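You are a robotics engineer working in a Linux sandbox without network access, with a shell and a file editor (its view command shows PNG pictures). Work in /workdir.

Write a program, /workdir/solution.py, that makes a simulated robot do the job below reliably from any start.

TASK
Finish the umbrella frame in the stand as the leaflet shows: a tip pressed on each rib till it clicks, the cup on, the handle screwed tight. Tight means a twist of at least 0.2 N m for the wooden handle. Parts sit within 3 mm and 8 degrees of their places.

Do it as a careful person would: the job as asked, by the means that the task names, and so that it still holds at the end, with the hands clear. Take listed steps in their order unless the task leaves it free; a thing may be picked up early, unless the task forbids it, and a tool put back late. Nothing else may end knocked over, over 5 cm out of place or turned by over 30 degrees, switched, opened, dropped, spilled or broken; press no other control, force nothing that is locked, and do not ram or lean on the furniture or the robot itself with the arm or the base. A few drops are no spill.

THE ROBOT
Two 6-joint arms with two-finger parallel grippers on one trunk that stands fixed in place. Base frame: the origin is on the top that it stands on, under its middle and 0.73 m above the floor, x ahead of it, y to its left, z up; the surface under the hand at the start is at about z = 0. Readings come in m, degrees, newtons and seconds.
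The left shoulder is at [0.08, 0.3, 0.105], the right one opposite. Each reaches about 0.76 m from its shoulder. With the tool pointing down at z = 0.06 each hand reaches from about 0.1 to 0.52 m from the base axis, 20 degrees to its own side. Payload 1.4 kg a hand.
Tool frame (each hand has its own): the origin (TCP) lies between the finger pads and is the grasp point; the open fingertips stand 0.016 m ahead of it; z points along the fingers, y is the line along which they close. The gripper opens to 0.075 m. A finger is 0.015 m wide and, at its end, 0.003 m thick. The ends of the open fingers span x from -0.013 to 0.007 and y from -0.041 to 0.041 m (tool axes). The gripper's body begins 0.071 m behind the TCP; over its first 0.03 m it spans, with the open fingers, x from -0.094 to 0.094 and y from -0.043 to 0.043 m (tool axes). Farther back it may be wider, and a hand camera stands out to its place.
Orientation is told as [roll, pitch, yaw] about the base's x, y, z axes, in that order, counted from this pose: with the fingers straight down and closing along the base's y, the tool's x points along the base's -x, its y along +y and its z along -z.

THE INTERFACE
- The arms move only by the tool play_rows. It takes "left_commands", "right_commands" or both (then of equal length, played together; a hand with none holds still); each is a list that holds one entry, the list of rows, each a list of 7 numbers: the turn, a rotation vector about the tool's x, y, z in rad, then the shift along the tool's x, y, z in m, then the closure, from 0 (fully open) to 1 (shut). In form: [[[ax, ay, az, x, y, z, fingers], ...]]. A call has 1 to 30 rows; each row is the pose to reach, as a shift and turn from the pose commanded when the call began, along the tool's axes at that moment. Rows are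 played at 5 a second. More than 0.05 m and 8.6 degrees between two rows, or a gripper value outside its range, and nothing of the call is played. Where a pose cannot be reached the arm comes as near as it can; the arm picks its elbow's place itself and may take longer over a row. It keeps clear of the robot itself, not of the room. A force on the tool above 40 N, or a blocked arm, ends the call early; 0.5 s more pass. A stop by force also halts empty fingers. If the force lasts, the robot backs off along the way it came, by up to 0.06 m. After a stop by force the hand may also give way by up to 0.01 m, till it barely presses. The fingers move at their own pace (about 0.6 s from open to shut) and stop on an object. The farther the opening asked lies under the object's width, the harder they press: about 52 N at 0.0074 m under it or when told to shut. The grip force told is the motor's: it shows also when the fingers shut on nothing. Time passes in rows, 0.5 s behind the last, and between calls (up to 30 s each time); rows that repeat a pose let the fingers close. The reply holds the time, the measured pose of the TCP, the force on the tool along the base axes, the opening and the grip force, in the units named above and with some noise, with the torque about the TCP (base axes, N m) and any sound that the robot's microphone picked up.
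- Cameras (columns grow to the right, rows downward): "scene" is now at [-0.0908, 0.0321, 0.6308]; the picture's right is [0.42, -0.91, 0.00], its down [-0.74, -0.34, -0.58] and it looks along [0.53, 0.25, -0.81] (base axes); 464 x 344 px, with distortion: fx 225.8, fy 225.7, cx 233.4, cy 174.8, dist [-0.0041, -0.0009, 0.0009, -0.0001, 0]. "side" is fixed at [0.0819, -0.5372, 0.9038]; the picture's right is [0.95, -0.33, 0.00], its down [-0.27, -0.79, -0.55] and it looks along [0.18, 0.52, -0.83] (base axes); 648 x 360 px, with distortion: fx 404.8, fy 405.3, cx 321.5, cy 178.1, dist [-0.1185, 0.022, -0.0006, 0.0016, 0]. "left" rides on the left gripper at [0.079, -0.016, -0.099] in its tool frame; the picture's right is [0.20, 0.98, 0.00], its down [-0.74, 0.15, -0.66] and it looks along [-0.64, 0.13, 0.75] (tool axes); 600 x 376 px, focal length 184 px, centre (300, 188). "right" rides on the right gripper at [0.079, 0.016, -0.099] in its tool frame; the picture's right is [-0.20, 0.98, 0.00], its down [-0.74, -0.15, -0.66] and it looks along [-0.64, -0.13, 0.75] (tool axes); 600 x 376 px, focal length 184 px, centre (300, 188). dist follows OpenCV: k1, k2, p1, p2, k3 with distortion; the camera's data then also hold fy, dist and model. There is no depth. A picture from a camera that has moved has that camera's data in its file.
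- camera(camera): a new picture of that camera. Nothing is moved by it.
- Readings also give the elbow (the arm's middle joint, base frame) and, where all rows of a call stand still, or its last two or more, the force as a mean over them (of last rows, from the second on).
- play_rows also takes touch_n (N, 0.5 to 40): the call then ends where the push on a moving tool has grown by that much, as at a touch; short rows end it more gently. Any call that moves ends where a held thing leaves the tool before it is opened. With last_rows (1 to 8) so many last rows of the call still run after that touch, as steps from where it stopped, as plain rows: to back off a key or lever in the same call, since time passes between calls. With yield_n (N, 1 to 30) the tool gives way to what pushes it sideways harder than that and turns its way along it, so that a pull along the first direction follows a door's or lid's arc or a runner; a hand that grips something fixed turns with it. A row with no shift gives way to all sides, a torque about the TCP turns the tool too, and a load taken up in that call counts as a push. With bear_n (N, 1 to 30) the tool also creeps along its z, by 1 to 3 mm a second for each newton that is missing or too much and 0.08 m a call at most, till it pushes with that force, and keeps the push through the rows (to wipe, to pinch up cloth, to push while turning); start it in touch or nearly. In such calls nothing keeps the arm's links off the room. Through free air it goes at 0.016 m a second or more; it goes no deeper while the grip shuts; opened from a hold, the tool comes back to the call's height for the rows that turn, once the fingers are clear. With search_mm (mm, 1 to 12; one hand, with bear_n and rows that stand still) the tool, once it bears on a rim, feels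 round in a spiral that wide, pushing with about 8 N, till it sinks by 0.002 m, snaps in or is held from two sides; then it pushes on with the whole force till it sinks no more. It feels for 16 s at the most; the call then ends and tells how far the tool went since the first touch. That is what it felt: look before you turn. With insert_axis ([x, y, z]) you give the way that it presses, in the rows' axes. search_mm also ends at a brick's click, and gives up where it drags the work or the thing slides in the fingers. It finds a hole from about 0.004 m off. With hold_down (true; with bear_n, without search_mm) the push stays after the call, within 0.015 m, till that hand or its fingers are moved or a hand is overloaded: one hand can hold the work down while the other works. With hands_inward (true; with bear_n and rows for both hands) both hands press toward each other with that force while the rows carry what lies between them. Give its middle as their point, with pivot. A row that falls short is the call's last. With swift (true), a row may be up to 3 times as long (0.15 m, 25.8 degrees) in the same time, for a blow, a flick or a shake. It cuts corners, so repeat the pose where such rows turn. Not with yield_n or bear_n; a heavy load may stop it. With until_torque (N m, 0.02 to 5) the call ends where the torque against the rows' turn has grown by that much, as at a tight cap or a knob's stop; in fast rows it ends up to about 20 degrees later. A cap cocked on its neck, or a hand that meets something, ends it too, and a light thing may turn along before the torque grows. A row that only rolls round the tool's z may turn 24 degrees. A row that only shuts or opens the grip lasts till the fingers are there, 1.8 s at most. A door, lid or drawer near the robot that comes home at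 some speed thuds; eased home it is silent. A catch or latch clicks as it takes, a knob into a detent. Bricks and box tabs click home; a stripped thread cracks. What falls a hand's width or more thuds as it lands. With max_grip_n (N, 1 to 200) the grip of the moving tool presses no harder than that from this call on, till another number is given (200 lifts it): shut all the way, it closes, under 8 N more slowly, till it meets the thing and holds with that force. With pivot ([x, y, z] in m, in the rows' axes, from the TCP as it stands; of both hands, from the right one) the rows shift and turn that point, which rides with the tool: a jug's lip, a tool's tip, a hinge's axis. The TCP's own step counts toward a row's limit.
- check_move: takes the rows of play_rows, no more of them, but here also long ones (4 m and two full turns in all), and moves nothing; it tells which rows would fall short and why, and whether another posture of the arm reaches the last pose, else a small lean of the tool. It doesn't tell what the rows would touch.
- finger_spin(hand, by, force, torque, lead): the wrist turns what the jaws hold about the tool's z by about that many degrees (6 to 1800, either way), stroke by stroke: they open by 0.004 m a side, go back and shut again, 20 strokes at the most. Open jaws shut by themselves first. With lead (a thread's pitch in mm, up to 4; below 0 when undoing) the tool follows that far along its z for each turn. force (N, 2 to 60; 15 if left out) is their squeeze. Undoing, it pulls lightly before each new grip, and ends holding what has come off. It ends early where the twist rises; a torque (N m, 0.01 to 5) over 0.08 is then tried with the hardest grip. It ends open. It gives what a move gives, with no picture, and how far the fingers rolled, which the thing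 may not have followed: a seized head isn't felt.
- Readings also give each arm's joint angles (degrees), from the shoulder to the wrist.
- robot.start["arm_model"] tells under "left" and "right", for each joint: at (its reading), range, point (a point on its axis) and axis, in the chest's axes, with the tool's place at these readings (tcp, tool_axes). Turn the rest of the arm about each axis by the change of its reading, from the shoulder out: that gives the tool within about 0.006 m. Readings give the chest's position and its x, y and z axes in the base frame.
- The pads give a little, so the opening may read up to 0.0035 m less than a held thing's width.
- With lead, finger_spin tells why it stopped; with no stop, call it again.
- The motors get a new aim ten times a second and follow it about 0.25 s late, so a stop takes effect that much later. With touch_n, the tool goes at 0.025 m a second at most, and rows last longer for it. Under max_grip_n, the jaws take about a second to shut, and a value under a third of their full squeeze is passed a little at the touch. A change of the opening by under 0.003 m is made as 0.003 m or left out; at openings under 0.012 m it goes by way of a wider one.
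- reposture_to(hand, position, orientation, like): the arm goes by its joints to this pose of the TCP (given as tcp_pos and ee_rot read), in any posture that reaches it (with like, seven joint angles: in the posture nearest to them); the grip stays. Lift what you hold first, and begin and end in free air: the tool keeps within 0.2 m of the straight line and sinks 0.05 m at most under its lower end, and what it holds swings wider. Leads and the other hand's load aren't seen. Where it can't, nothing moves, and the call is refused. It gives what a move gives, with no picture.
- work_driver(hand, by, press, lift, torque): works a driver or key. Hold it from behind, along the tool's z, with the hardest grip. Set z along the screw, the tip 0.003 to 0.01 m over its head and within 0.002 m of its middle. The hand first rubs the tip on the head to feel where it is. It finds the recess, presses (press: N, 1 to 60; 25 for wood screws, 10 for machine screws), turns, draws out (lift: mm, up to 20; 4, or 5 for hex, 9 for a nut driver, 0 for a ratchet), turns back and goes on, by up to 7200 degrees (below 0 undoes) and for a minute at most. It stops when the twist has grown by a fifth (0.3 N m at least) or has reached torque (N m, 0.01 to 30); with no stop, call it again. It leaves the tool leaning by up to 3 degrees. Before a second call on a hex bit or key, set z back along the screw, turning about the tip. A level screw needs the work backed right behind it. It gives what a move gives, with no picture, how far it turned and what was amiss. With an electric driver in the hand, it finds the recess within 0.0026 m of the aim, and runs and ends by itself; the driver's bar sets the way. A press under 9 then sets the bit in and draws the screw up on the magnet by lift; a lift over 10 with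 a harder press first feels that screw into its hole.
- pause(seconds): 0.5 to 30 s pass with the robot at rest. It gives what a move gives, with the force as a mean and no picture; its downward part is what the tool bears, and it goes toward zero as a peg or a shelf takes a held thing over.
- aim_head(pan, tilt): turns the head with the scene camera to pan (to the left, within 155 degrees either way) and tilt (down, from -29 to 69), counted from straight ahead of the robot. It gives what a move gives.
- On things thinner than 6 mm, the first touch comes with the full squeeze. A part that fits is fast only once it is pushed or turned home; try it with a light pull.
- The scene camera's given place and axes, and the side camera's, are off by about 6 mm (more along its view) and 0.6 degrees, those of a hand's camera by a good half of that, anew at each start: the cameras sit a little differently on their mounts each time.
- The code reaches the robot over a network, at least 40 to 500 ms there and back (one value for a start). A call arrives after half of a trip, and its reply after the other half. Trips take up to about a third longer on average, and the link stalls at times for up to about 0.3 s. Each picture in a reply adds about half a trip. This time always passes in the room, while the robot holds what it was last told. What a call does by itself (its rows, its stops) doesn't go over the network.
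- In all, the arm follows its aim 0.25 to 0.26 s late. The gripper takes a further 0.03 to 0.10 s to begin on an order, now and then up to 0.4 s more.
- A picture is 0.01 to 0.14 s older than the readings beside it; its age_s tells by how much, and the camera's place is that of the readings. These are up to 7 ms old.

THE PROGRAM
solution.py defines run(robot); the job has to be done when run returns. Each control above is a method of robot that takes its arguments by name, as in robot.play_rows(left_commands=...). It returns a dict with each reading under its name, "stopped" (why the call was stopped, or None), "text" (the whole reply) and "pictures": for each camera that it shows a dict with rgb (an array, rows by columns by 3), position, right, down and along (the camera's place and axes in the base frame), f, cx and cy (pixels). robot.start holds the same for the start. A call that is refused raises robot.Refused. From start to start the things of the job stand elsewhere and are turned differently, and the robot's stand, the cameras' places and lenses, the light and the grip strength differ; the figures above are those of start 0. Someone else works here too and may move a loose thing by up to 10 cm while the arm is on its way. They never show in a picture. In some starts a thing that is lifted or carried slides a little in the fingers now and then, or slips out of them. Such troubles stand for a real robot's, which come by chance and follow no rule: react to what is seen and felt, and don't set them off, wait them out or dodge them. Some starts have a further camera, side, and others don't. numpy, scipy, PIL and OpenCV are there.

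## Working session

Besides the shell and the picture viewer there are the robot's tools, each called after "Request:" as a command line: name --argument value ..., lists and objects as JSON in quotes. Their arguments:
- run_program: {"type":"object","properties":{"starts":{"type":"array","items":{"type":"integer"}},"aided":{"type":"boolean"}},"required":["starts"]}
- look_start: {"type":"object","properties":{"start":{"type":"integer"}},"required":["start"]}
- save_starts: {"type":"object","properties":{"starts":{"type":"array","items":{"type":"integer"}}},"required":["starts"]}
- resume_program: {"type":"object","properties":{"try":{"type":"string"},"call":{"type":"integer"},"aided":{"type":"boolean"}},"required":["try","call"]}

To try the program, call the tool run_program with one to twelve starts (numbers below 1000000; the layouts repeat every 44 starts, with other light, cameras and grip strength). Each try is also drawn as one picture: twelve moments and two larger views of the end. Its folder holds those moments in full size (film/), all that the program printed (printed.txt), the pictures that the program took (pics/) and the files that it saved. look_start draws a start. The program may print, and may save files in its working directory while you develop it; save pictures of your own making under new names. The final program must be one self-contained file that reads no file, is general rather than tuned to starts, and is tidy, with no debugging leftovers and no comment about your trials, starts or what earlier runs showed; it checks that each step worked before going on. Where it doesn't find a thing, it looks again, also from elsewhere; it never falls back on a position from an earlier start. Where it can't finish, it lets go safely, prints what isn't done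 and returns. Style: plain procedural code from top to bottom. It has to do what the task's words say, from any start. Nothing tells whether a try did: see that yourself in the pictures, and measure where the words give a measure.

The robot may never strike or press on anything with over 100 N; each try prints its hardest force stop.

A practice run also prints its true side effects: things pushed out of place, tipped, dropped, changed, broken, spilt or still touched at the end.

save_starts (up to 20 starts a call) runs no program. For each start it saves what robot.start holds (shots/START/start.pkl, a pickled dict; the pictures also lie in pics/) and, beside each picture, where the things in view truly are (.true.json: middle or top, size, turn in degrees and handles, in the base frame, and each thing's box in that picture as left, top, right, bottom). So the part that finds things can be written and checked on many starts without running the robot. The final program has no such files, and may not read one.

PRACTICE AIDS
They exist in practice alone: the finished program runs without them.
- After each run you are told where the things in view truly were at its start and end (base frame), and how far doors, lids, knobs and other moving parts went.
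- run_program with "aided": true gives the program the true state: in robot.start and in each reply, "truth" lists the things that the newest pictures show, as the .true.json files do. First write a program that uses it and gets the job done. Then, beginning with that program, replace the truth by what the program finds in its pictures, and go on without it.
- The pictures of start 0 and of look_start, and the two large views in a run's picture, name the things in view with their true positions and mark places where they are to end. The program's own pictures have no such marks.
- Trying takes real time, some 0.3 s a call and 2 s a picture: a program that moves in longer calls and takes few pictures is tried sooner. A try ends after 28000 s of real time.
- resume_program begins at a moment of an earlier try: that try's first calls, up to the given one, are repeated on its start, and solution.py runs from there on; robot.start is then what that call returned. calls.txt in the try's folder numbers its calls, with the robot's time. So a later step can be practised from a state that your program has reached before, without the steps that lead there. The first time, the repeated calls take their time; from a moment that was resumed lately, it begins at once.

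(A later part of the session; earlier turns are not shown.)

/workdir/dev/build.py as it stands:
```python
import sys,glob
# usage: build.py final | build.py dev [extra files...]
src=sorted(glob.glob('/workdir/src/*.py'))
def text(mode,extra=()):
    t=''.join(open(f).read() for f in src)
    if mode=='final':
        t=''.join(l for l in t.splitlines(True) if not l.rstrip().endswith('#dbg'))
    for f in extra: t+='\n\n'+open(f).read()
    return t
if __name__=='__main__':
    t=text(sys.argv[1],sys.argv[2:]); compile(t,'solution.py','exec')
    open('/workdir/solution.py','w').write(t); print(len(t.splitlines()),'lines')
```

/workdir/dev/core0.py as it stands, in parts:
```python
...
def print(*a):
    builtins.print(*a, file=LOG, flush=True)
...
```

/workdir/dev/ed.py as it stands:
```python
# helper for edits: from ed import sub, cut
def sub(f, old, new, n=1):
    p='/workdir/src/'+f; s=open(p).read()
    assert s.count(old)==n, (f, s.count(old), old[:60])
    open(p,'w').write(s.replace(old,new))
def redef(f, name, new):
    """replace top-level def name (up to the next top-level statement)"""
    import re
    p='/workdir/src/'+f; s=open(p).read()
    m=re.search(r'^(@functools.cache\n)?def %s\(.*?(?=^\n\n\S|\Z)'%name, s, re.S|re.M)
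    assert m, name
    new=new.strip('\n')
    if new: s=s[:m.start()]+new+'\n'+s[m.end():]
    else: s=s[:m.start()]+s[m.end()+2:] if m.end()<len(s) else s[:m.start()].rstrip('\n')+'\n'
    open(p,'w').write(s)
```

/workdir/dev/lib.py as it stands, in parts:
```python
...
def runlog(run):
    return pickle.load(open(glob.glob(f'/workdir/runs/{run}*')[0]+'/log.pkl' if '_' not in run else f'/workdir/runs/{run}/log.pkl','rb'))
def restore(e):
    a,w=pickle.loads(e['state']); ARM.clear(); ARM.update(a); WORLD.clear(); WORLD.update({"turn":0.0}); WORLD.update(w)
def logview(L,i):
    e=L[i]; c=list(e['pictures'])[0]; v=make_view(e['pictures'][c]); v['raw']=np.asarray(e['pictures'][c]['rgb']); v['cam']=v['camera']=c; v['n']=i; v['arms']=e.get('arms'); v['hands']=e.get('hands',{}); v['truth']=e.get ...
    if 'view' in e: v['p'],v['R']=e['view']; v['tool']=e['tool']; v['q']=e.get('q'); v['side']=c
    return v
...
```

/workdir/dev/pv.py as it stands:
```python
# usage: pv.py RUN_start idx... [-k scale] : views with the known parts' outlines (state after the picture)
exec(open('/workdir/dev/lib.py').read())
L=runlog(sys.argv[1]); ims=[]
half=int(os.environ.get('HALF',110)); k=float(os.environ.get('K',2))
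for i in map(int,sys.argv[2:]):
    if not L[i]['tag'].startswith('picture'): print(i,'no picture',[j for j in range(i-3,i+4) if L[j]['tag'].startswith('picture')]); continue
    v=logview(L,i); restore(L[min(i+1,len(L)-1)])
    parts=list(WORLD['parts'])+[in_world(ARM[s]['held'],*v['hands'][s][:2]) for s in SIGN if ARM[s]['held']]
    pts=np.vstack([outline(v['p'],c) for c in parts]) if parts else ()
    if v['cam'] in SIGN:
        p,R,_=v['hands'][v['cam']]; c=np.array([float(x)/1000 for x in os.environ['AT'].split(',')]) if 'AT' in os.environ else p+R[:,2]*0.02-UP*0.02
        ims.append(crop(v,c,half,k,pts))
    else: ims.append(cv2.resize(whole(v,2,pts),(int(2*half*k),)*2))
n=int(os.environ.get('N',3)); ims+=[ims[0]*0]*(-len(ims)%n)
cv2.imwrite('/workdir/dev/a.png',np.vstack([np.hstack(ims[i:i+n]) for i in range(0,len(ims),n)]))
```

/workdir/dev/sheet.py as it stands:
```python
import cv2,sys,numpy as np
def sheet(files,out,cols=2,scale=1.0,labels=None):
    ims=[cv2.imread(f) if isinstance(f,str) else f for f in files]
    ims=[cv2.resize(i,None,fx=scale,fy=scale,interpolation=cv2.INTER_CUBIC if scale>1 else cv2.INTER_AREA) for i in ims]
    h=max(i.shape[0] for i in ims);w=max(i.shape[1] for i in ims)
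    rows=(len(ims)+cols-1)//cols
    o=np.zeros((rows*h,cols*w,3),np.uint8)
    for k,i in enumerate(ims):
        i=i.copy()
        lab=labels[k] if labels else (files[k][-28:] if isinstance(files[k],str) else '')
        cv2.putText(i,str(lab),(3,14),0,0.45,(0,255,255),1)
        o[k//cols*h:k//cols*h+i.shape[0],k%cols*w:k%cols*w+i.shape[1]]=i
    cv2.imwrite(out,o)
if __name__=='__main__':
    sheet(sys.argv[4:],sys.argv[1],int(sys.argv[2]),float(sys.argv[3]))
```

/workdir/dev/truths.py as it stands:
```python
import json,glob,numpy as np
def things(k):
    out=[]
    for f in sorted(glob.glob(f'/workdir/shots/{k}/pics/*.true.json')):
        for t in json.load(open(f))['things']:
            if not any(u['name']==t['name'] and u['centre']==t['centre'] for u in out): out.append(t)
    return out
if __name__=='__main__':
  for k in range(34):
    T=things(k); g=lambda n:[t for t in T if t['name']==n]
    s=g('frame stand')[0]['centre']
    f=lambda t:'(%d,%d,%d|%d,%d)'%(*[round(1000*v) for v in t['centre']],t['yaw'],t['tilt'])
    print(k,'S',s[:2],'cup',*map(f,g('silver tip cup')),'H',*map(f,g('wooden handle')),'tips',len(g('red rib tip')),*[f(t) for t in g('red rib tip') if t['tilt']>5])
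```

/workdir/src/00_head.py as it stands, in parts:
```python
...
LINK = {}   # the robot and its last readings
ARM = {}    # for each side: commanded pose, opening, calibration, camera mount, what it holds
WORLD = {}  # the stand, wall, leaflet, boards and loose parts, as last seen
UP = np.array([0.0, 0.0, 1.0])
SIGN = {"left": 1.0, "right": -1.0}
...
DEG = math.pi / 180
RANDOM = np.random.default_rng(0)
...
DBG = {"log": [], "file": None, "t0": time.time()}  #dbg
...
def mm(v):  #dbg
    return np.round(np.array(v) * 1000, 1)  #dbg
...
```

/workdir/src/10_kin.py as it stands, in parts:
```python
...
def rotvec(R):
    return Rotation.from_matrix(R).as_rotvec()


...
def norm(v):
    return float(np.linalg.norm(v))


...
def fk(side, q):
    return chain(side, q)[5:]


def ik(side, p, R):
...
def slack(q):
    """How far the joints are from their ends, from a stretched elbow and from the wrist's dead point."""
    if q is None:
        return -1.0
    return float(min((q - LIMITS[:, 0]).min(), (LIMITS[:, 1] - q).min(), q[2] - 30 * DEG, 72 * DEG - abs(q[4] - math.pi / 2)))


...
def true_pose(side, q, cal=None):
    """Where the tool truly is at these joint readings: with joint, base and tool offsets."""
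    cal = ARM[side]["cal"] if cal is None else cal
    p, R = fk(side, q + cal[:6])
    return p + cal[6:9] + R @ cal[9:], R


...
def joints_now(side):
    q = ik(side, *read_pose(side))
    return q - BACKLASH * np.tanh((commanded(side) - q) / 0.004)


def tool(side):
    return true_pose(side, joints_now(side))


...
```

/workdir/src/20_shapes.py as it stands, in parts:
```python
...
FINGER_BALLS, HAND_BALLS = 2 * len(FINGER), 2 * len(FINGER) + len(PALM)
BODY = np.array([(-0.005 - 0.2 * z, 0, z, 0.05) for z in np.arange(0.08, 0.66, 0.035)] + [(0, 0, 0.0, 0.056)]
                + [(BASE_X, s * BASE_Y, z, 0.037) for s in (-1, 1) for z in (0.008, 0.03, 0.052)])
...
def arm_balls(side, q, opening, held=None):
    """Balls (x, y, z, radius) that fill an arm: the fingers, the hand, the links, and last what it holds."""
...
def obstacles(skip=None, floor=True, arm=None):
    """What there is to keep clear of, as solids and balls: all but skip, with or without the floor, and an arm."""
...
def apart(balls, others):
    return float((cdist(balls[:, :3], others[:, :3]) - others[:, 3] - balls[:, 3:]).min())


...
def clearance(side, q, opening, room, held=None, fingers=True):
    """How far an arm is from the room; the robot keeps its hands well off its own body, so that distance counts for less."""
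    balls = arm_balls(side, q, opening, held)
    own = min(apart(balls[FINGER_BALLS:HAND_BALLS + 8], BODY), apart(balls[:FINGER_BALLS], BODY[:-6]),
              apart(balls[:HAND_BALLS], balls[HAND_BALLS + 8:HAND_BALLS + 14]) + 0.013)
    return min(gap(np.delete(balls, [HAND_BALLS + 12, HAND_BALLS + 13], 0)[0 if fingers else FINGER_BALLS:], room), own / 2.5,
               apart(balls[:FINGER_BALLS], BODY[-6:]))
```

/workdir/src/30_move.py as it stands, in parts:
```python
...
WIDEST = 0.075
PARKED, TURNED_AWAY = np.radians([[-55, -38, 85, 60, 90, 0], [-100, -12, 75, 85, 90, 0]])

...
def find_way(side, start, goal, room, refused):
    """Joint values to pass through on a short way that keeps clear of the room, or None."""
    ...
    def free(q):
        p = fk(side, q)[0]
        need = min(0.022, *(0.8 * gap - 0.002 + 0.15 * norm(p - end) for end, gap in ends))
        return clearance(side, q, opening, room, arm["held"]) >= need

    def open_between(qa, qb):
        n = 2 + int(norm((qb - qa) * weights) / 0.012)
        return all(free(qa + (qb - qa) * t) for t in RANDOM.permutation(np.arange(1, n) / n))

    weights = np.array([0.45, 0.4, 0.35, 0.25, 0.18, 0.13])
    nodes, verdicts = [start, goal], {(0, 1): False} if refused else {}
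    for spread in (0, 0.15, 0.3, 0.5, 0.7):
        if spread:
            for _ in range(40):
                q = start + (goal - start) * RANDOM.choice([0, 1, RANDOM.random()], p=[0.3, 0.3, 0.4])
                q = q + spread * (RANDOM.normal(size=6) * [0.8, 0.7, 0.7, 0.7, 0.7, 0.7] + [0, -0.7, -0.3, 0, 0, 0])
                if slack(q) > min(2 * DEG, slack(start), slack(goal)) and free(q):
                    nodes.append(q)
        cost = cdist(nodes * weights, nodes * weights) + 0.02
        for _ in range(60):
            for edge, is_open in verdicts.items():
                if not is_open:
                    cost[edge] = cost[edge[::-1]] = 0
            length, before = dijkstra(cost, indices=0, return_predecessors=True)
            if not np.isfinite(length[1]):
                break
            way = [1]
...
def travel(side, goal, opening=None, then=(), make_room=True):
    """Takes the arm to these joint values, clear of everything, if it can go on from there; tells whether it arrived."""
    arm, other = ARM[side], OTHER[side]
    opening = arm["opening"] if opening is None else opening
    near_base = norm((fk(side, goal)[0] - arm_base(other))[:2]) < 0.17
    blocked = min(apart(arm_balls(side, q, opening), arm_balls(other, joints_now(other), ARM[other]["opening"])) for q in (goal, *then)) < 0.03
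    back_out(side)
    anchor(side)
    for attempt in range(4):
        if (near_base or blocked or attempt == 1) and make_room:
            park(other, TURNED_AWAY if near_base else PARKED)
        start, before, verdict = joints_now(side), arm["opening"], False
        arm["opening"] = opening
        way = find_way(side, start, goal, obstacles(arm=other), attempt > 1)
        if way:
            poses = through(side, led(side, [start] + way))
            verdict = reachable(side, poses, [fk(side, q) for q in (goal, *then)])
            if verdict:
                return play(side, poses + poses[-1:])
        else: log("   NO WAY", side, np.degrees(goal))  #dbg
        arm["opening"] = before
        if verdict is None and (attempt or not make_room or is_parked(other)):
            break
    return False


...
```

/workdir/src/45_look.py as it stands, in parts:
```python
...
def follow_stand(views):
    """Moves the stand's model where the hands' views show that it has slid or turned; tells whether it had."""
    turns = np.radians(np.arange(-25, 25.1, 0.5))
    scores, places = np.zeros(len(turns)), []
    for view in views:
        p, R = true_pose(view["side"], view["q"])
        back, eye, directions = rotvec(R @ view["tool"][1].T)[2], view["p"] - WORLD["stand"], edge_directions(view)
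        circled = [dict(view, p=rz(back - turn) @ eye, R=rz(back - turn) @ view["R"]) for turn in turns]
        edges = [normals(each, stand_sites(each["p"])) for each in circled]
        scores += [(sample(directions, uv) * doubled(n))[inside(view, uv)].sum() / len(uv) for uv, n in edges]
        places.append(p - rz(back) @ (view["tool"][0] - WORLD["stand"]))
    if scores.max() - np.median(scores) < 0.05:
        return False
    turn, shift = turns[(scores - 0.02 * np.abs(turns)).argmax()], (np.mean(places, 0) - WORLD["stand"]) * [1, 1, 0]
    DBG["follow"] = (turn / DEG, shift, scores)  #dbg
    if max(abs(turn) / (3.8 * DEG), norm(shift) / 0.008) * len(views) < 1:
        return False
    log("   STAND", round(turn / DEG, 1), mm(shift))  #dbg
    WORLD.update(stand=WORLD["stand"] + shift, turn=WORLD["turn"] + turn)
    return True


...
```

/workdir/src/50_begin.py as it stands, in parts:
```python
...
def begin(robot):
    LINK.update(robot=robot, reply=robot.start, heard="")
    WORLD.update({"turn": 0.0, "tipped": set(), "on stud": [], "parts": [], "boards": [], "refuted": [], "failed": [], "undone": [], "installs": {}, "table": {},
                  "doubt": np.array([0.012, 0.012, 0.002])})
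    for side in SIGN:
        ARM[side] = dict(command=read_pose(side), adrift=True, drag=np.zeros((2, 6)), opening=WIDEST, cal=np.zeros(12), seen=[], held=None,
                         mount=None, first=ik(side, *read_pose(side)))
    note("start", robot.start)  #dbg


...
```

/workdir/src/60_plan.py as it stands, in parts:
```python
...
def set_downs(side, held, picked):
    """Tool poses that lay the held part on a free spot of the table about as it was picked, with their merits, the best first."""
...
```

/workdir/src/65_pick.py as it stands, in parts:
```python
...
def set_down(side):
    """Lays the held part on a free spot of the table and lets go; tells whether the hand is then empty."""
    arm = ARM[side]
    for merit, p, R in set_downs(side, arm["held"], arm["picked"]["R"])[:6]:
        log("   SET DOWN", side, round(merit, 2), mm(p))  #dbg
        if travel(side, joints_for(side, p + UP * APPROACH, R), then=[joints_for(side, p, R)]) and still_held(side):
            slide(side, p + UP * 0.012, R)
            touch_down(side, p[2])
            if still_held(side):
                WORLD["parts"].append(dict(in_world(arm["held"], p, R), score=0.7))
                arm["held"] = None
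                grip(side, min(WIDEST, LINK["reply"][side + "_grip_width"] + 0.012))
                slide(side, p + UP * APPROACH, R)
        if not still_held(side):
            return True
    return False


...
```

Request:
run_program --starts '[9,14,16,17,18,19,20,21]' --aided true

```text
start 9: the program ran to its end; ended at 1429 s after 676 calls; force stops 0; side effects: none; picture: runs/038_start9/film.png
truly, at the start (base frame, m): silver tip cup middle [0.29, -0.254, 0.016], turned -101.0 degrees; red rib tip middle [0.22, 0.107, 0.005], turned 172.0 degrees; red rib tip middle [0.439, 0.077, 0.005], turned 104.0 degrees; red rib tip middle [0.362, 0.2, 0.026], turned -90.0 degrees; red rib tip middle [0.362, 0.14, 0.026], turned -90.0 degrees; red rib tip middle [0.397, 0.151, 0.017], turned 93.0 degrees; red rib tip middle [0.399, 0.244, 0.005], turned 3.0 degrees; wooden handle middle [0.202, -0.196, 0.015], turned 139.0 degrees; tipping leaflet middle [0.563, -0.275, 0.133], turned -94.0 degrees; handle board middle [0.326, -0.2, 0.012], turned -83.0 degrees; tip board middle [0.337, 0.17, 0.01], turned -90.0 degrees; frame stand middle [0.337, -0.03, 0.105], turned -90.0 degrees
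truly, at the end (base frame, m): silver tip cup middle [0.336, -0.03, 0.186], turned -52.0 degrees; red rib tip middle [0.377, -0.073, 0.186], turned 41.0 degrees; red rib tip middle [0.276, -0.028, 0.186], turned 133.0 degrees; red rib tip middle [0.396, -0.032, 0.186], turned -39.0 degrees; red rib tip middle [0.295, 0.014, 0.186], turned -21.0 degrees; red rib tip middle [0.338, 0.03, 0.186], turned -128.0 degrees; red rib tip middle [0.38, 0.011, 0.186], turned -128.0 degrees; red rib tip middle [0.334, -0.09, 0.186], turned -166.0 degrees; red rib tip middle [0.292, -0.071, 0.186], turned -62.0 degrees; wooden handle middle [0.336, -0.03, 0.225], turned 154.0 degrees
Handle tightened; the twist read 0.47 N m.
The frame is finished.

start 14: the program ran to its end; ended at 1673 s after 894 calls; force stops 0; side effects: none; picture: runs/038_start14/film.png
truly, at the start (base frame, m): silver tip cup middle [0.382, -0.175, 0.014], turned 129.0 degrees; red rib tip middle [0.168, 0.031, 0.005], turned 138.0 degrees; red rib tip middle [0.362, 0.2, 0.026], turned -90.0 degrees; red rib tip middle [0.362, 0.14, 0.026], turned -90.0 degrees; red rib tip middle [0.412, 0.2, 0.026], turned -90.0 degrees; red rib tip middle [0.412, 0.14, 0.026], turned -90.0 degrees; red rib tip middle [0.308, 0.285, 0.005], turned 6.0 degrees; red rib tip middle [0.557, 0.164, 0.005], turned 27.0 degrees; wooden handle middle [0.514, 0.013, 0.015], turned -68.0 degrees; handle board middle [0.391, -0.233, 0.012], turned -85.0 degrees; tip board middle [0.387, 0.17, 0.01], turned -90.0 degrees; tipping leaflet middle [0.604, -0.288, 0.133], turned -96.0 degrees; frame stand middle [0.387, -0.03, 0.105], turned -90.0 degrees
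truly, at the end (base frame, m): silver tip cup middle [0.384, -0.032, 0.186], turned 1.0 degrees; red rib tip middle [0.344, 0.013, 0.186], turned 129.0 degrees; red rib tip middle [0.324, -0.028, 0.186], turned 86.0 degrees; red rib tip middle [0.444, -0.036, 0.186], turned -103.0 degrees; red rib tip middle [0.424, -0.077, 0.186], turned -72.0 degrees; red rib tip middle [0.429, 0.008, 0.186], turned -130.0 degrees; red rib tip middle [0.388, 0.028, 0.186], turned -129.0 degrees; red rib tip middle [0.38, -0.092, 0.186], turned 140.0 degrees; red rib tip middle [0.339, -0.072, 0.186], turned 163.0 degrees; wooden handle middle [0.384, -0.032, 0.225], turned 116.0 degrees
Handle tightened; the twist read 0.47 N m.
The frame is finished.

start 16: the program ran to its end; ended at 1538 s after 774 calls; force stops 0; side effects: none; picture: runs/038_start16/film.png
truly, at the start (base frame, m): silver tip cup middle [0.326, -0.286, 0.008], turned 76.0 degrees; red rib tip middle [0.1, 0.151, 0.005], turned -131.0 degrees; red rib tip middle [0.179, 0.094, 0.005], turned 23.0 degrees; red rib tip middle [0.262, 0.14, 0.026], turned -90.0 degrees; red rib tip middle [0.447, 0.017, 0.005], turned 70.0 degrees; red rib tip middle [0.144, -0.037, 0.005], turned -54.0 degrees; wooden handle middle [0.441, 0.055, 0.015], turned -26.0 degrees; tipping leaflet middle [0.521, -0.299, 0.133], turned -87.0 degrees; handle board middle [0.301, -0.207, 0.012], turned -96.0 degrees; tip board middle [0.287, 0.17, 0.01], turned -90.0 degrees; frame stand middle [0.287, -0.03, 0.105], turned -90.0 degrees
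truly, at the end (base frame, m): silver tip cup middle [0.287, -0.03, 0.186], turned 94.0 degrees; red rib tip middle [0.329, 0.012, 0.186], turned 98.0 degrees; red rib tip middle [0.227, -0.03, 0.186], turned 105.0 degrees; red rib tip middle [0.287, -0.09, 0.186], turned -90.0 degrees; red rib tip middle [0.329, -0.072, 0.186], turned -139.0 degrees; red rib tip middle [0.244, -0.072, 0.186], turned -150.0 degrees; red rib tip middle [0.347, -0.03, 0.186], turned -64.0 degrees; red rib tip middle [0.245, 0.012, 0.186], turned -173.0 degrees; red rib tip middle [0.287, 0.03, 0.186], turned 21.0 degrees; wooden handle middle [0.287, -0.03, 0.225], turned -146.0 degrees
Handle tightened; the twist read 0.46 N m.
The frame is finished.

start 17: the program ran to its end; ended at 1106 s after 675 calls; force stops 0; side effects: none; picture: runs/038_start17/film.png
truly, at the start (base frame, m): silver tip cup middle [0.131, 0.107, 0.008], turned 29.0 degrees; red rib tip middle [0.46, 0.467, 0.005], turned 119.0 degrees; red rib tip middle [0.473, 0.218, 0.005], turned 83.0 degrees; red rib tip middle [0.262, 0.35, 0.026], turned -90.0 degrees; red rib tip middle [0.262, 0.29, 0.026], turned -90.0 degrees; red rib tip middle [0.312, 0.35, 0.026], turned -90.0 degrees; red rib tip middle [0.312, 0.29, 0.026], turned -90.0 degrees; red rib tip middle [0.389, 0.214, 0.005], turned 125.0 degrees; red rib tip middle [0.519, 0.277, 0.005], turned 74.0 degrees; wooden handle middle [0.158, -0.042, 0.015], turned 111.0 degrees; tip board middle [0.287, 0.32, 0.01], turned -90.0 degrees; tipping leaflet middle [0.518, -0.168, 0.133], turned -92.0 degrees; frame stand middle [0.287, 0.12, 0.105], turned -90.0 degrees; handle board middle [0.312, -0.04, 0.012], turned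 -89.0 degrees
truly, at the end (base frame, m): silver tip cup middle [0.287, 0.12, 0.186], turned 23.0 degrees; red rib tip middle [0.287, 0.06, 0.186], turned -117.0 degrees; red rib tip middle [0.244, 0.078, 0.186], turned 155.0 degrees; red rib tip middle [0.287, 0.18, 0.186], turned -85.0 degrees; red rib tip middle [0.329, 0.078, 0.186], turned -81.0 degrees; red rib tip middle [0.329, 0.162, 0.186], turned -115.0 degrees; red rib tip middle [0.347, 0.12, 0.186], turned -97.0 degrees; red rib tip middle [0.227, 0.12, 0.186], turned 109.0 degrees; red rib tip middle [0.245, 0.163, 0.186], turned -180.0 degrees; wooden handle middle [0.287, 0.12, 0.225], turned 132.0 degrees; tip board middle [0.285, 0.319, 0.01], turned -90.0 degrees
Handle tightened; the twist read 0.46 N m.
The frame is finished.

start 18: the program ran to its end; ended at 598 s after 365 calls; force stops 0; side effects: tip1 is still touched; picture: runs/038_start18/film.png
truly, at the start (base frame, m): silver tip cup middle [0.173, -0.096, 0.008], turned -23.0 degrees; red rib tip middle [0.375, 0.107, 0.005], turned -85.0 degrees; red rib tip middle [0.446, 0.052, 0.005], turned -45.0 degrees; wooden handle middle [0.12, -0.183, 0.015], turned -29.0 degrees; tipping leaflet middle [0.452, -0.263, 0.133], turned -88.0 degrees; handle board middle [0.241, -0.175, 0.012], turned -92.0 degrees; tip board middle [0.237, 0.22, 0.01], turned -90.0 degrees; frame stand middle [0.237, 0.02, 0.105], turned -90.0 degrees
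truly, at the end (base frame, m): silver tip cup middle [0.173, -0.096, 0.008], turned -23.0 degrees; red rib tip middle [0.121, 0.159, 0.047], turned 63.0 degrees; red rib tip middle [0.297, 0.02, 0.186], turned -168.0 degrees; red rib tip middle [0.237, 0.08, 0.186], turned 95.0 degrees; wooden handle middle [0.12, -0.183, 0.015], turned -29.0 degrees; tip board middle [0.237, 0.219, 0.01], turned -90.0 degrees; frame stand middle [0.237, 0.02, 0.105], turned -90.0 degrees; handle board middle [0.241, -0.175, 0.012], turned -92.0 degrees
Not done: 3 of the tips, the cup and the handle.

start 19: the program ran to its end; ended at 1023 s after 658 calls; force stops 0; side effects: none; picture: runs/038_start19/film.png
truly, at the start (base frame, m): silver tip cup middle [0.478, 0.03, 0.008], turned -21.0 degrees; red rib tip middle [0.208, 0.274, 0.005], turned -161.0 degrees; red rib tip middle [0.525, 0.266, 0.005], turned 153.0 degrees; red rib tip middle [0.312, 0.2, 0.026], turned -90.0 degrees; red rib tip middle [0.362, 0.2, 0.026], turned -90.0 degrees; red rib tip middle [0.362, 0.14, 0.026], turned -90.0 degrees; red rib tip middle [0.206, 0.162, 0.005], turned 62.0 degrees; red rib tip middle [0.169, 0.196, 0.005], turned 149.0 degrees; wooden handle middle [0.156, -0.02, 0.015], turned 154.0 degrees; tipping leaflet middle [0.557, -0.301, 0.133], turned -83.0 degrees; handle board middle [0.338, -0.191, 0.012], turned -101.0 degrees; tip board middle [0.337, 0.17, 0.01], turned -90.0 degrees; frame stand middle [0.337, -0.03, 0.105], turned -90.0 degrees
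truly, at the end (base frame, m): silver tip cup middle [0.335, -0.032, 0.186], turned 35.0 degrees; red rib tip middle [0.275, -0.029, 0.186], turned -168.0 degrees; red rib tip middle [0.379, 0.009, 0.186], turned 111.0 degrees; red rib tip middle [0.291, -0.072, 0.186], turned -152.0 degrees; red rib tip middle [0.376, -0.075, 0.186], turned -140.0 degrees; red rib tip middle [0.333, -0.091, 0.186], turned -140.0 degrees; red rib tip middle [0.395, -0.034, 0.186], turned -80.0 degrees; red rib tip middle [0.294, 0.013, 0.186], turned 84.0 degrees; red rib tip middle [0.337, 0.029, 0.186], turned 129.0 degrees; wooden handle middle [0.335, -0.031, 0.225], turned -120.0 degrees
Handle tightened; the twist read 0.46 N m.
The frame is finished.

start 20: the program ran to its end; ended at 1432 s after 834 calls; force stops 0; side effects: none; picture: runs/038_start20/film.png
truly, at the start (base frame, m): silver tip cup middle [0.145, -0.101, 0.008], turned 9.0 degrees; red rib tip middle [0.125, 0.223, 0.005], turned 126.0 degrees; red rib tip middle [0.133, 0.056, 0.005], turned -128.0 degrees; red rib tip middle [0.262, 0.2, 0.026], turned -90.0 degrees; red rib tip middle [0.262, 0.14, 0.026], turned -90.0 degrees; red rib tip middle [0.312, 0.2, 0.026], turned -90.0 degrees; red rib tip middle [0.312, 0.14, 0.026], turned -90.0 degrees; red rib tip middle [0.225, 0.188, 0.017], turned 110.0 degrees; red rib tip middle [0.184, 0.101, 0.005], turned -119.0 degrees; wooden handle middle [0.204, -0.153, 0.015], turned -78.0 degrees; tipping leaflet middle [0.518, -0.262, 0.133], turned -94.0 degrees; handle board middle [0.276, -0.231, 0.012], turned -97.0 degrees; tip board middle [0.287, 0.17, 0.01], turned -90.0 degrees; frame stand middle [0.287, -0.03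, 0.105], turned -90.0 degrees
truly, at the end (base frame, m): silver tip cup middle [0.285, -0.031, 0.186], turned 23.0 degrees; red rib tip middle [0.282, -0.092, 0.186], turned -36.0 degrees; red rib tip middle [0.24, -0.072, 0.186], turned 159.0 degrees; red rib tip middle [0.288, 0.028, 0.186], turned 173.0 degrees; red rib tip middle [0.245, 0.013, 0.186], turned -153.0 degrees; red rib tip middle [0.329, 0.008, 0.186], turned -141.0 degrees; red rib tip middle [0.345, -0.035, 0.186], turned -36.0 degrees; red rib tip middle [0.225, -0.028, 0.186], turned 139.0 degrees; red rib tip middle [0.325, -0.076, 0.186], turned -73.0 degrees; wooden handle middle [0.285, -0.032, 0.225], turned -123.0 degrees
Handle tightened; the twist read 0.47 N m.
The frame is finished.

start 21: the program ran to its end; ended at 1177 s after 742 calls; force stops 0; side effects: none; picture: runs/038_start21/film.png
truly, at the start (base frame, m): silver tip cup middle [0.246, -0.154, 0.015], turned -28.0 degrees; red rib tip middle [0.389, 0.22, 0.017], turned -147.0 degrees; red rib tip middle [0.463, 0.051, 0.005], turned -129.0 degrees; red rib tip middle [0.312, 0.25, 0.026], turned -90.0 degrees; red rib tip middle [0.312, 0.19, 0.026], turned -90.0 degrees; red rib tip middle [0.362, 0.25, 0.026], turned -90.0 degrees; red rib tip middle [0.362, 0.19, 0.026], turned -90.0 degrees; red rib tip middle [0.134, 0.303, 0.005], turned 111.0 degrees; red rib tip middle [0.364, 0.107, 0.005], turned -137.0 degrees; wooden handle middle [0.359, -0.07, 0.015], turned 115.0 degrees; tip board middle [0.337, 0.22, 0.01], turned -90.0 degrees; tipping leaflet middle [0.555, -0.213, 0.133], turned -91.0 degrees; handle board middle [0.333, -0.169, 0.012], turned -86.0 degrees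; frame stand middle [0.337, 0.02, 0.105], turned -90.0 degrees
truly, at the end (base frame, m): silver tip cup middle [0.337, 0.02, 0.186], turned -97.0 degrees; red rib tip middle [0.337, 0.08, 0.186], turned 101.0 degrees; red rib tip middle [0.277, 0.02, 0.186], turned 106.0 degrees; red rib tip middle [0.397, 0.02, 0.186], turned -117.0 degrees; red rib tip middle [0.379, -0.022, 0.186], turned -114.0 degrees; red rib tip middle [0.337, -0.04, 0.186], turned -64.0 degrees; red rib tip middle [0.379, 0.062, 0.186], turned -127.0 degrees; red rib tip middle [0.295, -0.022, 0.186], turned -50.0 degrees; red rib tip middle [0.295, 0.063, 0.186], turned 160.0 degrees; wooden handle middle [0.337, 0.02, 0.225], turned 23.0 degrees
Handle tightened; the twist read 0.49 N m.
The frame is finished.
```

```bash
cd /workdir; P="PICK|===|LOST|SEARCH|SET DOWN|NOT CAUGHT|NO WAY|NUDGE|Trace|Error|REFUSED|STOP|BACK|CHECK|hover|between|touch" W=210 dev/sm 038 18 300 | head -40; grep -c REGRIP runs/038_*/log.txt; grep -h "STAND\|REGRIP" runs/038_*/log.txt | cut -c1-100
```

```text
[330 528s] === MOUNTED tip 2
[341 557s] PICK tip [124. 162. 5.] yaw 179 tilt 86 s0.80 f0.34 err [-2.4 -1.4 0. ] 85 left m0.94 d0.92 skew 0 lean 82 open 31.6 back True
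[341 557s] NO WAY left [ 85.7723 -29.8633 143.5224 68.7127 95.6333 -90.9274]
[341 557s] NO WAY left [ 85.7723 -29.8633 143.5224 68.7127 95.6333 -90.9274]
[342 557s] CHECK 19 left hand row 17, 18, 19 (row 17: the arm would meet the robot's body; short by 0.012 m and 6.0 degrees; no clear posture reaches the last pose from here
[342 557s] PICK tip [124. 162. 5.] yaw 179 tilt 86 s0.80 f0.34 err [-2.4 -1.4 0. ] 85 right m0.62 d0.62 skew 0 lean 92 open 23.6 back True
[345 564s] CHECK 21 right hand row 21 (row 21: the arm would meet the robot's body; short by 0.022 m and 0.0 degrees; no clear posture reaches the last pose from here
[345 564s] PICK tip [124. 162. 5.] yaw 179 tilt 86 s0.80 f0.34 err [-2.4 -1.4 0. ] 85 right m0.57 d0.57 skew 0 lean 82 open 31.6 back True
[345 564s] NO WAY right [ 90.3402 46.8089 54.9106 78.0043 95.3646 -91.23 ]
[345 564s] NO WAY right [ 90.3402 46.8089 54.9106 78.0043 95.3646 -91.23 ]
[345 564s] NO WAY right [ 90.3402 46.8089 54.9106 78.0043 95.3646 -91.23 ]
[345 564s] NO WAY right [ 90.3402 46.8089 54.9106 78.0043 95.3646 -91.23 ]
[345 564s] PICK tip [124. 162. 5.] yaw 179 tilt 86 s0.80 f0.34 err [-2.4 -1.4 0. ] 85 left m0.33 d0.33 skew 0 lean 62 open 31.6 back True
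[346 564s] CHECK 21 left hand row 19, 20, 21 (row 19: the arm would meet the robot's body; short by 0.022 m and 24.0 degrees; no clear posture reaches the last pose from here)
[346 564s] PICK tip [124. 162. 5.] yaw 179 tilt 86 s0.80 f0.34 err [-2.4 -1.4 0. ] 85 left m0.88 d0.31 skew 0 lean -62 open 31.6 back True
[347 564s] CHECK 23 left hand row 23 (row 23: the arm would meet the robot's body; short by 0.02 m and 0.0 degrees; no clear posture reaches the last pose from here
[347 564s] PICK tip [124. 162. 5.] yaw 179 tilt 86 s0.80 f0.34 err [-2.4 -1.4 0. ] 85 left m0.29 d0.22 skew 0 lean 92 open 23.6 back True
[348 564s] CHECK 23 left hand row 23 (row 23: the arm would meet the robot's body; short by 0.017 m and 0.0 degrees; no clear posture reaches the last pose from here
[348 564s] PICK tip [124. 162. 5.] yaw 179 tilt 86 s0.80 f0.34 err [-2.4 -1.4 0. ] 85 left m0.27 d0.21 skew 0 lean 92 open 23.6 back True
[349 564s] CHECK 20 left hand row 18, 19, 20 (row 18: the arm would meet the robot's body; short by 0.031 m and 19.0 degrees; no clear posture reaches the last pose from here)
[349 564s] PICK tip [124. 162. 5.] yaw 179 tilt 86 s0.80 f0.34 err [-2.4 -1.4 0. ] 85 left m0.15 d0.15 skew 0 lean 52 open 31.6 back True
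[350 564s] CHECK 22 left hand row 19, 20, 21, 22 (row 19: the arm would meet the robot's body; short by 0.016 m and 32.0 degrees; no clear posture reaches the last pose from here)
[350 564s] PICK tip [124. 162. 5.] yaw 179 tilt 86 s0.80 f0.34 err [-2.4 -1.4 0. ] 85 right m0.62 d0.00 skew 0 lean -82 open 23.6 back True
[357 586s] touch 16.0 10.3 [1.6, 1.3, 8.5]
[358 588s] touch 8.6 0.3 [1.2, 1.2, 12.1]
[360 589s] between: miss [-1.6 0.1 0.2]
[363 593s] SET DOWN right 1.18 [ 230.1 -290.7 18.8]
[363 593s] NO WAY right [ 9.5441 -21.5498 136.0396 60.6404 82.5847 -61.6372]
[365 598s] NO WAY right [ 9.5441 -21.5498 136.0396 60.6404 82.5847 -61.6372]
[365 598s] NO WAY right [ 9.5441 -21.5498 136.0396 60.6404 82.5847 -61.6372]
[365 598s] NO WAY right [ 9.5441 -21.5498 136.0396 60.6404 82.5847 -61.6372]
[365 598s] SET DOWN right 1.18 [ 254.5 -309.5 18.8]
[365 598s] NO WAY right [ 3.1391 -15.8378 132.2087 59.7297 82.098 -68.5811]
[365 598s] NO WAY right [ 3.1391 -15.8378 132.2087 59.7297 82.098 -68.5811]
[365 598s] NO WAY right [ 3.1391 -15.8378 132.2087 59.7297 82.098 -68.5811]
[365 598s] NO WAY right [ 3.1391 -15.8378 132.2087 59.7297 82.098 -68.5811]
[365 598s] SET DOWN right 1.17 [ 221.9 -354.2 18.8]
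[365 598s] NO WAY right [-11.3464 -22.3578 136.4853 64.062 81.4894 -82.5288]
[365 598s] NO WAY right [-11.3464 -22.3578 136.4853 64.062 81.4894 -82.5288]
[365 598s] NO WAY right [-11.3464 -22.3578 136.4853 64.062 81.4894 -82.5288]
runs/038_start14/log.txt:0
runs/038_start16/log.txt:0
runs/038_start17/log.txt:1
runs/038_start18/log.txt:0
runs/038_start19/log.txt:1
runs/038_start20/log.txt:0
runs/038_start21/log.txt:0
runs/038_start9/log.txt:1
[404 760s]    STAND -2.0 [-0.7 -0.4  0. ]
[406 760s]    STAND 3.0 [0.5 0.4 0. ]
[408 760s]    STAND -2.5 [-0.4 -0.3  0. ]
[412 771s]    STAND 2.5 [0.9 0.5 0. ]
[414 771s]    STAND -2.5 [-0.7 -0.5  0. ]
[425 786s]    STAND 2.5 [-0.3  0.1 -0. ]
[427 786s]    STAND -2.5 [-0.3  0.1 -0. ]
[475 888s]    STAND 2.0 [0.1 1.  0. ]
[329 484s]    REGRIP left 5 0.54 yaw 300 lean 28 178.8
[376 536s]    STAND -2.0 [-2. -1.  0.]
[378 536s]    REGRIP right 4 0.51 yaw 48 lean 40 177.8
[276 544s]    REGRIP right 5 0.48 yaw 36 lean 40 180.3
```

```bash
cd /workdir/dev && grep -l "STAND 3.0" ../runs/038_*/log.txt; cat > f2.py <<'EOF'
from lib import *
def log(*a): pass
L = runlog('038_start18')
for i in (341, 344, 350, 353, 356, 362, 363, 364, 365):
    e = L[i]; restore(e)
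    r = [x for x in L[:i + 1] if 'left_tcp_pos' in x][-1]; LINK['reply'] = r
    print(i, e['tag'], {s: np.degrees(joints_now(s)).round().tolist() for s in SIGN}, mm(tool('right')[0]), mm(tool('left')[0]))
room = obstacles(arm='left'); q = joints_now('right')
balls = arm_balls('right', q, 0.01, ARM['right']['held'])
print('clear', clearance('right', q, 0.01, room, ARM['right']['held']), 'no arm', clearance('right', q, 0.01, obstacles(), ARM['right']['held']), 'own', apart(balls[FINGER_BALLS:HAND_BALLS + 8], BODY), 'slack', np.degrees(slack(q)))
d = cdist(balls[:, :3], room[1][:, :3]) - room[1][:, 3] - balls[:, 3:]
i, j = np.unravel_index(d.argmin(), d.shape); print(i - HAND_BALLS, balls[i], room[1][j], d.min())
EOF
python3 f2.py; P="." W=150 ./sm 038 18 364 366 | grep -v "NO WAY right\|SET DOWN" | head; cd ..; python3 dev/pv.py 038_start18 359
```

```text
../runs/038_start16/log.txt
341 picture left {'left': [49.0, -24.0, 134.0, 65.0, 100.0, 56.0], 'right': [-56.0, -38.0, 85.0, 60.0, 89.0, 0.0]} [ 182.3 -476.4  411.3] [151.2 166.6  72.8]
344 move {'left': [-101.0, -13.0, 75.0, 85.0, 90.0, -0.0], 'right': [-56.0, -38.0, 85.0, 60.0, 89.0, -0.0]} [ 182.  -476.7  410.5] [ -2.9 549.6 306.9]
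350 check {'left': [-101.0, -13.0, 75.0, 85.0, 90.0, -0.0], 'right': [-56.0, -38.0, 85.0, 60.0, 89.0, -0.0]} [ 182.  -476.7  410.5] [ -2.9 549.6 306.9]
353 move {'left': [-101.0, -12.0, 75.0, 85.0, 90.0, -0.0], 'right': [79.0, 34.0, 75.0, 58.0, 93.0, 77.0]} [115.4 161.5  64.1] [ -1.8 549.6 307.8]
356 move {'left': [-101.0, -12.0, 75.0, 85.0, 90.0, -0.0], 'right': [79.0, 36.0, 79.0, 53.0, 93.0, 77.0]} [117.3 163.6  32.5] [ -1.9 549.7 308. ]
362 move {'left': [-101.0, -12.0, 75.0, 85.0, 90.0, -0.0], 'right': [79.0, 34.0, 79.0, 53.0, 93.0, 78.0]} [116.3 161.5  36.8] [ -2.1 549.8 308.1]
363 move {'left': [-101.0, -12.0, 75.0, 85.0, 90.0, -0.0], 'right': [79.0, 34.0, 75.0, 59.0, 93.0, 78.0]} [114.9 159.4  58. ] [ -2.1 549.8 308.1]
364 check {'left': [-101.0, -12.0, 75.0, 85.0, 90.0, -0.0], 'right': [79.0, 34.0, 75.0, 59.0, 93.0, 78.0]} [114.9 159.4  61.5] [ -2.1 549.8 308.1]
365 move {'left': [-54.0, -38.0, 85.0, 60.0, 93.0, 0.0], 'right': [79.0, 34.0, 74.0, 59.0, 93.0, 78.0]} [114.2 158.8  62.3] [168.3 478.5 424.4]
clear 0.020075152020125803 no arm 0.020075152020125803 own 0.08958570295724709 slack 28.75960054572555
-19 [0.1883 0.108  0.1343 0.017 ] [0.2164 0.0783 0.13   0.004 ] 0.020075152020125803
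[365 598s] real time 625 cpu 117
359 no picture [360]Traceback (most recent call last):
  File "/workdir/dev/pv.py", line 14, in <module>
    n=int(os.environ.get('N',3)); ims+=[ims[0]*0]*(-len(ims)%n)
                                        ~~~^^^
IndexError: list index out of range
```

```bash
cd /workdir/dev && cat > f3.py <<'EOF'
from lib import *
def log(*a): pass
L = runlog('038_start16')
for i in (403, 405, 407):
    e = L[i]; restore(e); print(i, 'model turn', WORLD['turn'] / DEG, [t['yaw'] for t in e['truth'] if t['name'] == 'frame stand'])
    for j in (i, i + 1):
        restore(e); v = logview(L, j); p, R = true_pose(v['side'], v['q'])
        follow_stand([v]); turn, shift, sc = DBG['follow']
        print('  ', v['side'], round(L[j]['score'], 2), 'back %.1f' % (rotvec(R @ v['tool'][1].T)[2] / DEG), 'turn', turn, np.round(sc[42:59] * 100).astype(int))
EOF
python3 f3.py
```

```text
403 model turn 0.0 [-90.0]
   right 0.31 back -0.2 turn -2.0 [31 32 33 35 35 34 34 34 34 34 34 34 34 33 33 32 32]
   left 0.43 back 0.1 turn -1.5 [29 30 31 33 34 35 34 33 32 32 33 34 34 33 32 30 29]
405 model turn -2.0 [-90.0]
   right 0.28 back 1.4 turn 3.0 [31 32 32 34 35 34 34 34 35 35 35 35 35 35 35 35 34]
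   left 0.42 back 2.0 turn 0.5 [27 27 28 28 29 30 31 33 34 34 34 33 33 33 34 34 33]
407 model turn 1.0000000000000002 [-90.0]
   right 0.28 back -1.1 turn -1.0 [33 33 34 34 34 34 34 34 34 34 33 32 31 31 31 30 30]
   left 0.44 back -0.8 turn -2.5 [31 32 34 35 34 34 33 32 33 33 33 32 32 31 30 29 28]
```

```bash
cd /workdir && cat > /tmp/e.py <<'EOF'
import sys
sys.path.insert(0,'/workdir/dev')
from ed import sub, redef
sub('45_look.py', '''    if scores.max() - np.median(scores) < 0.05:
''', '''    scores = cv2.GaussianBlur(scores[None], (0, 0), 3.5)[0]
    if scores.max() - np.median(scores) < 0.04:
''')
sub('45_look.py', 'turns[(scores - 0.02 * np.abs(turns)).argmax()]', 'turns[scores.argmax()]')
sub('30_move.py', '''    nodes, verdicts = [start, goal], {(0, 1): False} if refused else {}
    for spread in (0, 0.15, 0.3, 0.5, 0.7):
        if spread:
            for _ in range(40):
                q = start + (goal - start) * RANDOM.choice([0, 1, RANDOM.random()], p=[0.3, 0.3, 0.4])
                q = q + spread * (RANDOM.normal(size=6) * [0.8, 0.7, 0.7, 0.7, 0.7, 0.7] + [0, -0.7, -0.3, 0, 0, 0])
                if slack(q) > min(2 * DEG, slack(start), slack(goal)) and free(q):
                    nodes.append(q)
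''', '''    lifted = [ik(side, p + UP * height, R) for p, R in (fk(side, start), fk(side, goal)) for height in (0.05, 0.1, 0.15, 0.2)]
    nodes, verdicts = [start, goal], {(0, 1): False} if refused else {}
    for spread in (0, 0.15, 0.3, 0.5, 0.7):
        more = lifted + arm["trail"][-8:] + [PARKED] if spread == 0.3 else []
        for _ in range(40 if spread else 0):
            q = start + (goal - start) * RANDOM.choice([0, 1, RANDOM.random()], p=[0.3, 0.3, 0.4])
            more.append(q + spread * (RANDOM.normal(size=6) * [0.8, 0.7, 0.7, 0.7, 0.7, 0.7] + [0, -0.7, -0.3, 0, 0, 0]))
        nodes += [q for q in more if slack(q) > min(2 * DEG, slack(start), slack(goal)) and free(q)]
''')
sub('30_move.py', '''            if verdict:
                return play''', '''            if verdict:
                arm["trail"] += [start] + way
                return play''')
sub('50_begin.py', 'seen=[], held=None,\n                         mount=None', 'seen=[], held=None,\n                         trail=[], mount=None')
EOF
python3 /tmp/e.py && cd dev && sed -i 's/def restore(e):/def restore(e):\n    _restore(e)\n    for a in ARM.values(): a.setdefault("trail",[])\ndef _restore(e):/' lib.py && python3 f1.py 037_start9 038_start16 037_start14 037_start25 | grep -v STAND; cat >> f2.py <<'EOF'
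import time
for k in range(6):
    t=time.time(); w = find_way('right', q, np.radians([9.5, -21.5, 136, 60.6, 82.6, -61.6]), room, False); print(None if w is None else np.degrees(w).round().astype(int).tolist(), round(time.time()-t,1))
EOF
python3 f2.py | tail -6
```

```text
037_start9 99 dt 0.35 turn err rms 1.13 max 2.0 shift max 12.0 fired 73 contrast min 0.045
038_start16 53 dt 0.32 turn err rms 0.54 max 1.5 shift max 1.9 fired 0 contrast min 0.081
037_start14 57 dt 0.34 turn err rms 0.42 max 1.0 shift max 1.7 fired 0 contrast min 0.055
037_start25 43 dt 0.33 turn err rms 0.35 max 0.5 shift max 2.6 fired 0 contrast min 0.047
None 0.1
None 0.1
None 0.1
None 0.1
None 0.1
None 0.1
```

```bash
cd /workdir/dev && cat >> f2.py <<'EOF'
p,R = fk('right', q)
for h in np.arange(0,0.3,0.03):
    qq = ik('right', p+UP*h, R); b = arm_balls('right', qq, 0.01, ARM['right']['held'])
    print(round(h,2), round(np.degrees(slack(qq))), mm(clearance('right', qq, 0.01, room, ARM['right']['held'])), mm(apart(b[FINGER_BALLS:HAND_BALLS + 8], BODY)))
g=np.radians([9.5, -21.5, 136, 60.6, 82.6, -61.6]); print('goal', clearance('right', g, 0.01, room, ARM['right']['held']))
EOF
python3 f2.py | tail -11
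```

```text
None 0.1
None 0.1
None 0.1
None 0.1
None 0.1
None 0.1
0.0 29 20.1 89.6
0.03 22 5.0 91.5
0.06 15 -3.7 93.9
0.09 6 -16.6 96.0
0.12 -6 -18.8 96.2Traceback (most recent call last):
  File "/workdir/dev/f2.py", line 18, in <module>
    qq = ik('right', p+UP*h, R); b = arm_balls('right', qq, 0.01, ARM['right']['held'])
                                     ~~~~~~~~~^^^^^^^^^^^^^^^^^^^^^^^^^^^^^^^^^^^^^^^^^
  File "/workdir/src/20_shapes.py", line 106, in arm_balls
    shoulder, elbow, wrist, cross, fifth, tcp, R = chain(side, q + cal[:6])
                                                               ~~^~~~~~~~~
TypeError: unsupported operand type(s) for +: 'NoneType' and 'float'
```

```bash
cd /workdir && cat > /tmp/e.py <<'EOF'
import sys
sys.path.insert(0,'/workdir/dev')
from ed import sub, redef
redef('30_move.py', 'find_way', '''def find_way(side, start, goal, room, refused, margin, count):
    """Joint values to pass through on a short way that keeps a margin from the room, or None.
    It tries the straight way unless that was refused, then ways by so many random poses at a time and by poses that the arm came by."""
    arm = ARM[side]
    opening = max(arm["opening"], LINK["reply"][side + "_grip_width"])
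    ends = [(fk(side, q)[0], clearance(side, q, opening, room, arm["held"])) for q in (start, goal)]

    def free(q):
        p = fk(side, q)[0]
        need = min(margin, *(0.8 * gap - 0.002 + 0.15 * norm(p - end) for end, gap in ends))
        return clearance(side, q, opening, room, arm["held"]) >= need

    def open_between(qa, qb):
        n = 2 + int(norm((qb - qa) * weights) / 0.012)
        return all(free(qa + (qb - qa) * t) for t in RANDOM.permutation(np.arange(1, n) / n))

    weights = np.array([0.45, 0.4, 0.35, 0.25, 0.18, 0.13])
    nodes, verdicts = [start, goal], {(0, 1): False} if refused else {}
    for spread in (0, 0.15, 0.3, 0.5, 0.7):
        more = arm["trail"][-8:] + [PARKED] if spread == 0.3 else []
        for _ in range(count if spread else 0):
            q = start + (goal - start) * RANDOM.choice([0, 1, RANDOM.random()], p=[0.3, 0.3, 0.4])
            more.append(q + spread * (RANDOM.normal(size=6) * [0.6, 0.6, 0.7, 0.8, 0.9, 1.3] + [0, -0.7, -0.3, 0, 0, 0]))
        nodes += [q for q in more if slack(q) > min(2 * DEG, slack(start), slack(goal)) and free(q)]
        cost = cdist(nodes * weights, nodes * weights) + 0.02
        for _ in range(2 * count):
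            for edge, is_open in verdicts.items():
                if not is_open:
                    cost[edge] = cost[edge[::-1]] = 0
            length, before = dijkstra(cost, indices=0, return_predecessors=True)
            if not np.isfinite(length[1]):
                break
            way = [1]
            while way[0]:
                way.insert(0, before[way[0]])
            for edge in map(tuple, map(sorted, zip(way, way[1:]))):
                if edge not in verdicts:
                    verdicts[edge] = open_between(nodes[edge[0]], nodes[edge[1]])
                if not verdicts[edge]:
                    break
            else:
                return [nodes[i] for i in way[1:]]
    return None
''')
EOF
python3 /tmp/e.py && cd dev && sed -i '/^import time/,$d' f2.py && cat >> f2.py <<'EOF'
import time
for margin, count in ((0.022,40),(0.022,120),(0.015,40),(0.015,120),(0.01,40),(0.01,120)):
    t=time.time(); ok=[find_way('right', q, np.radians([9.5, -21.5, 136, 60.6, 82.6, -61.6]), room, False, margin, count) for k in range(8)]
    print(margin,count,[w and len(w) for w in ok], round((time.time()-t)/8,2))
EOF
python3 f2.py | tail -6
```

```text
0.022 40 [None, 3, None, 5, None, None, None, None] 0.15
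0.022 120 [4, 4, None, None, None, 4, None, None] 0.38
0.015 40 [4, 3, 4, 4, None, 3, 4, 4] 0.16
0.015 120 [4, 4, 3, None, 5, 3, 3, 3] 0.43
0.01 40 [3, 3, 3, 3, 4, 3, 3, 3] 0.16
0.01 120 [4, 3, 3, 3, 3, 3, 4, 3] 0.44
```

```bash
cd /workdir && cat > /tmp/e.py <<'EOF'
import sys
sys.path.insert(0,'/workdir/dev')
from ed import sub, redef
sub('30_move.py', '''        start, before, verdict = joints_now(side), arm["opening"], False
        arm["opening"] = opening
        way = find_way(side, start, goal, obstacles(arm=other), attempt > 1)
''', '''        start, room, before, verdict = joints_now(side), obstacles(arm=other), arm["opening"], None
        arm["opening"] = opening
        way = next(filter(None, (find_way(side, start, goal, room, attempt > 1, *effort) for effort in EFFORTS)), None)
''')
sub('30_move.py', '''PARKED, TURNED_AWAY =''', '''# Margins and numbers of random poses with which a way is sought, one after the other.
EFFORTS = ((0.022, 40), (0.022, 120), (0.015, 120), (0.011, 120))
PARKED, TURNED_AWAY =''')
sub('65_pick.py', '''    """Lays the held part on a free spot of the table and lets go; tells whether the hand is then empty."""
    arm = ARM[side]
    for merit, p, R in set_downs(side, arm["held"], arm["picked"]["R"])[:6]:
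''', '''    """Lays the held part on a free spot of the table, or else where it came from, and lets go; tells whether the hand is then empty."""
    arm, pick = ARM[side], ARM[side]["picked"]
    for merit, p, R in set_downs(side, arm["held"], pick["R"])[:8] + [(0.0, pick["p"], pick["R"])]:
''')
EOF
python3 /tmp/e.py && python3 dev/build.py dev
```

```text
2249 lines
```

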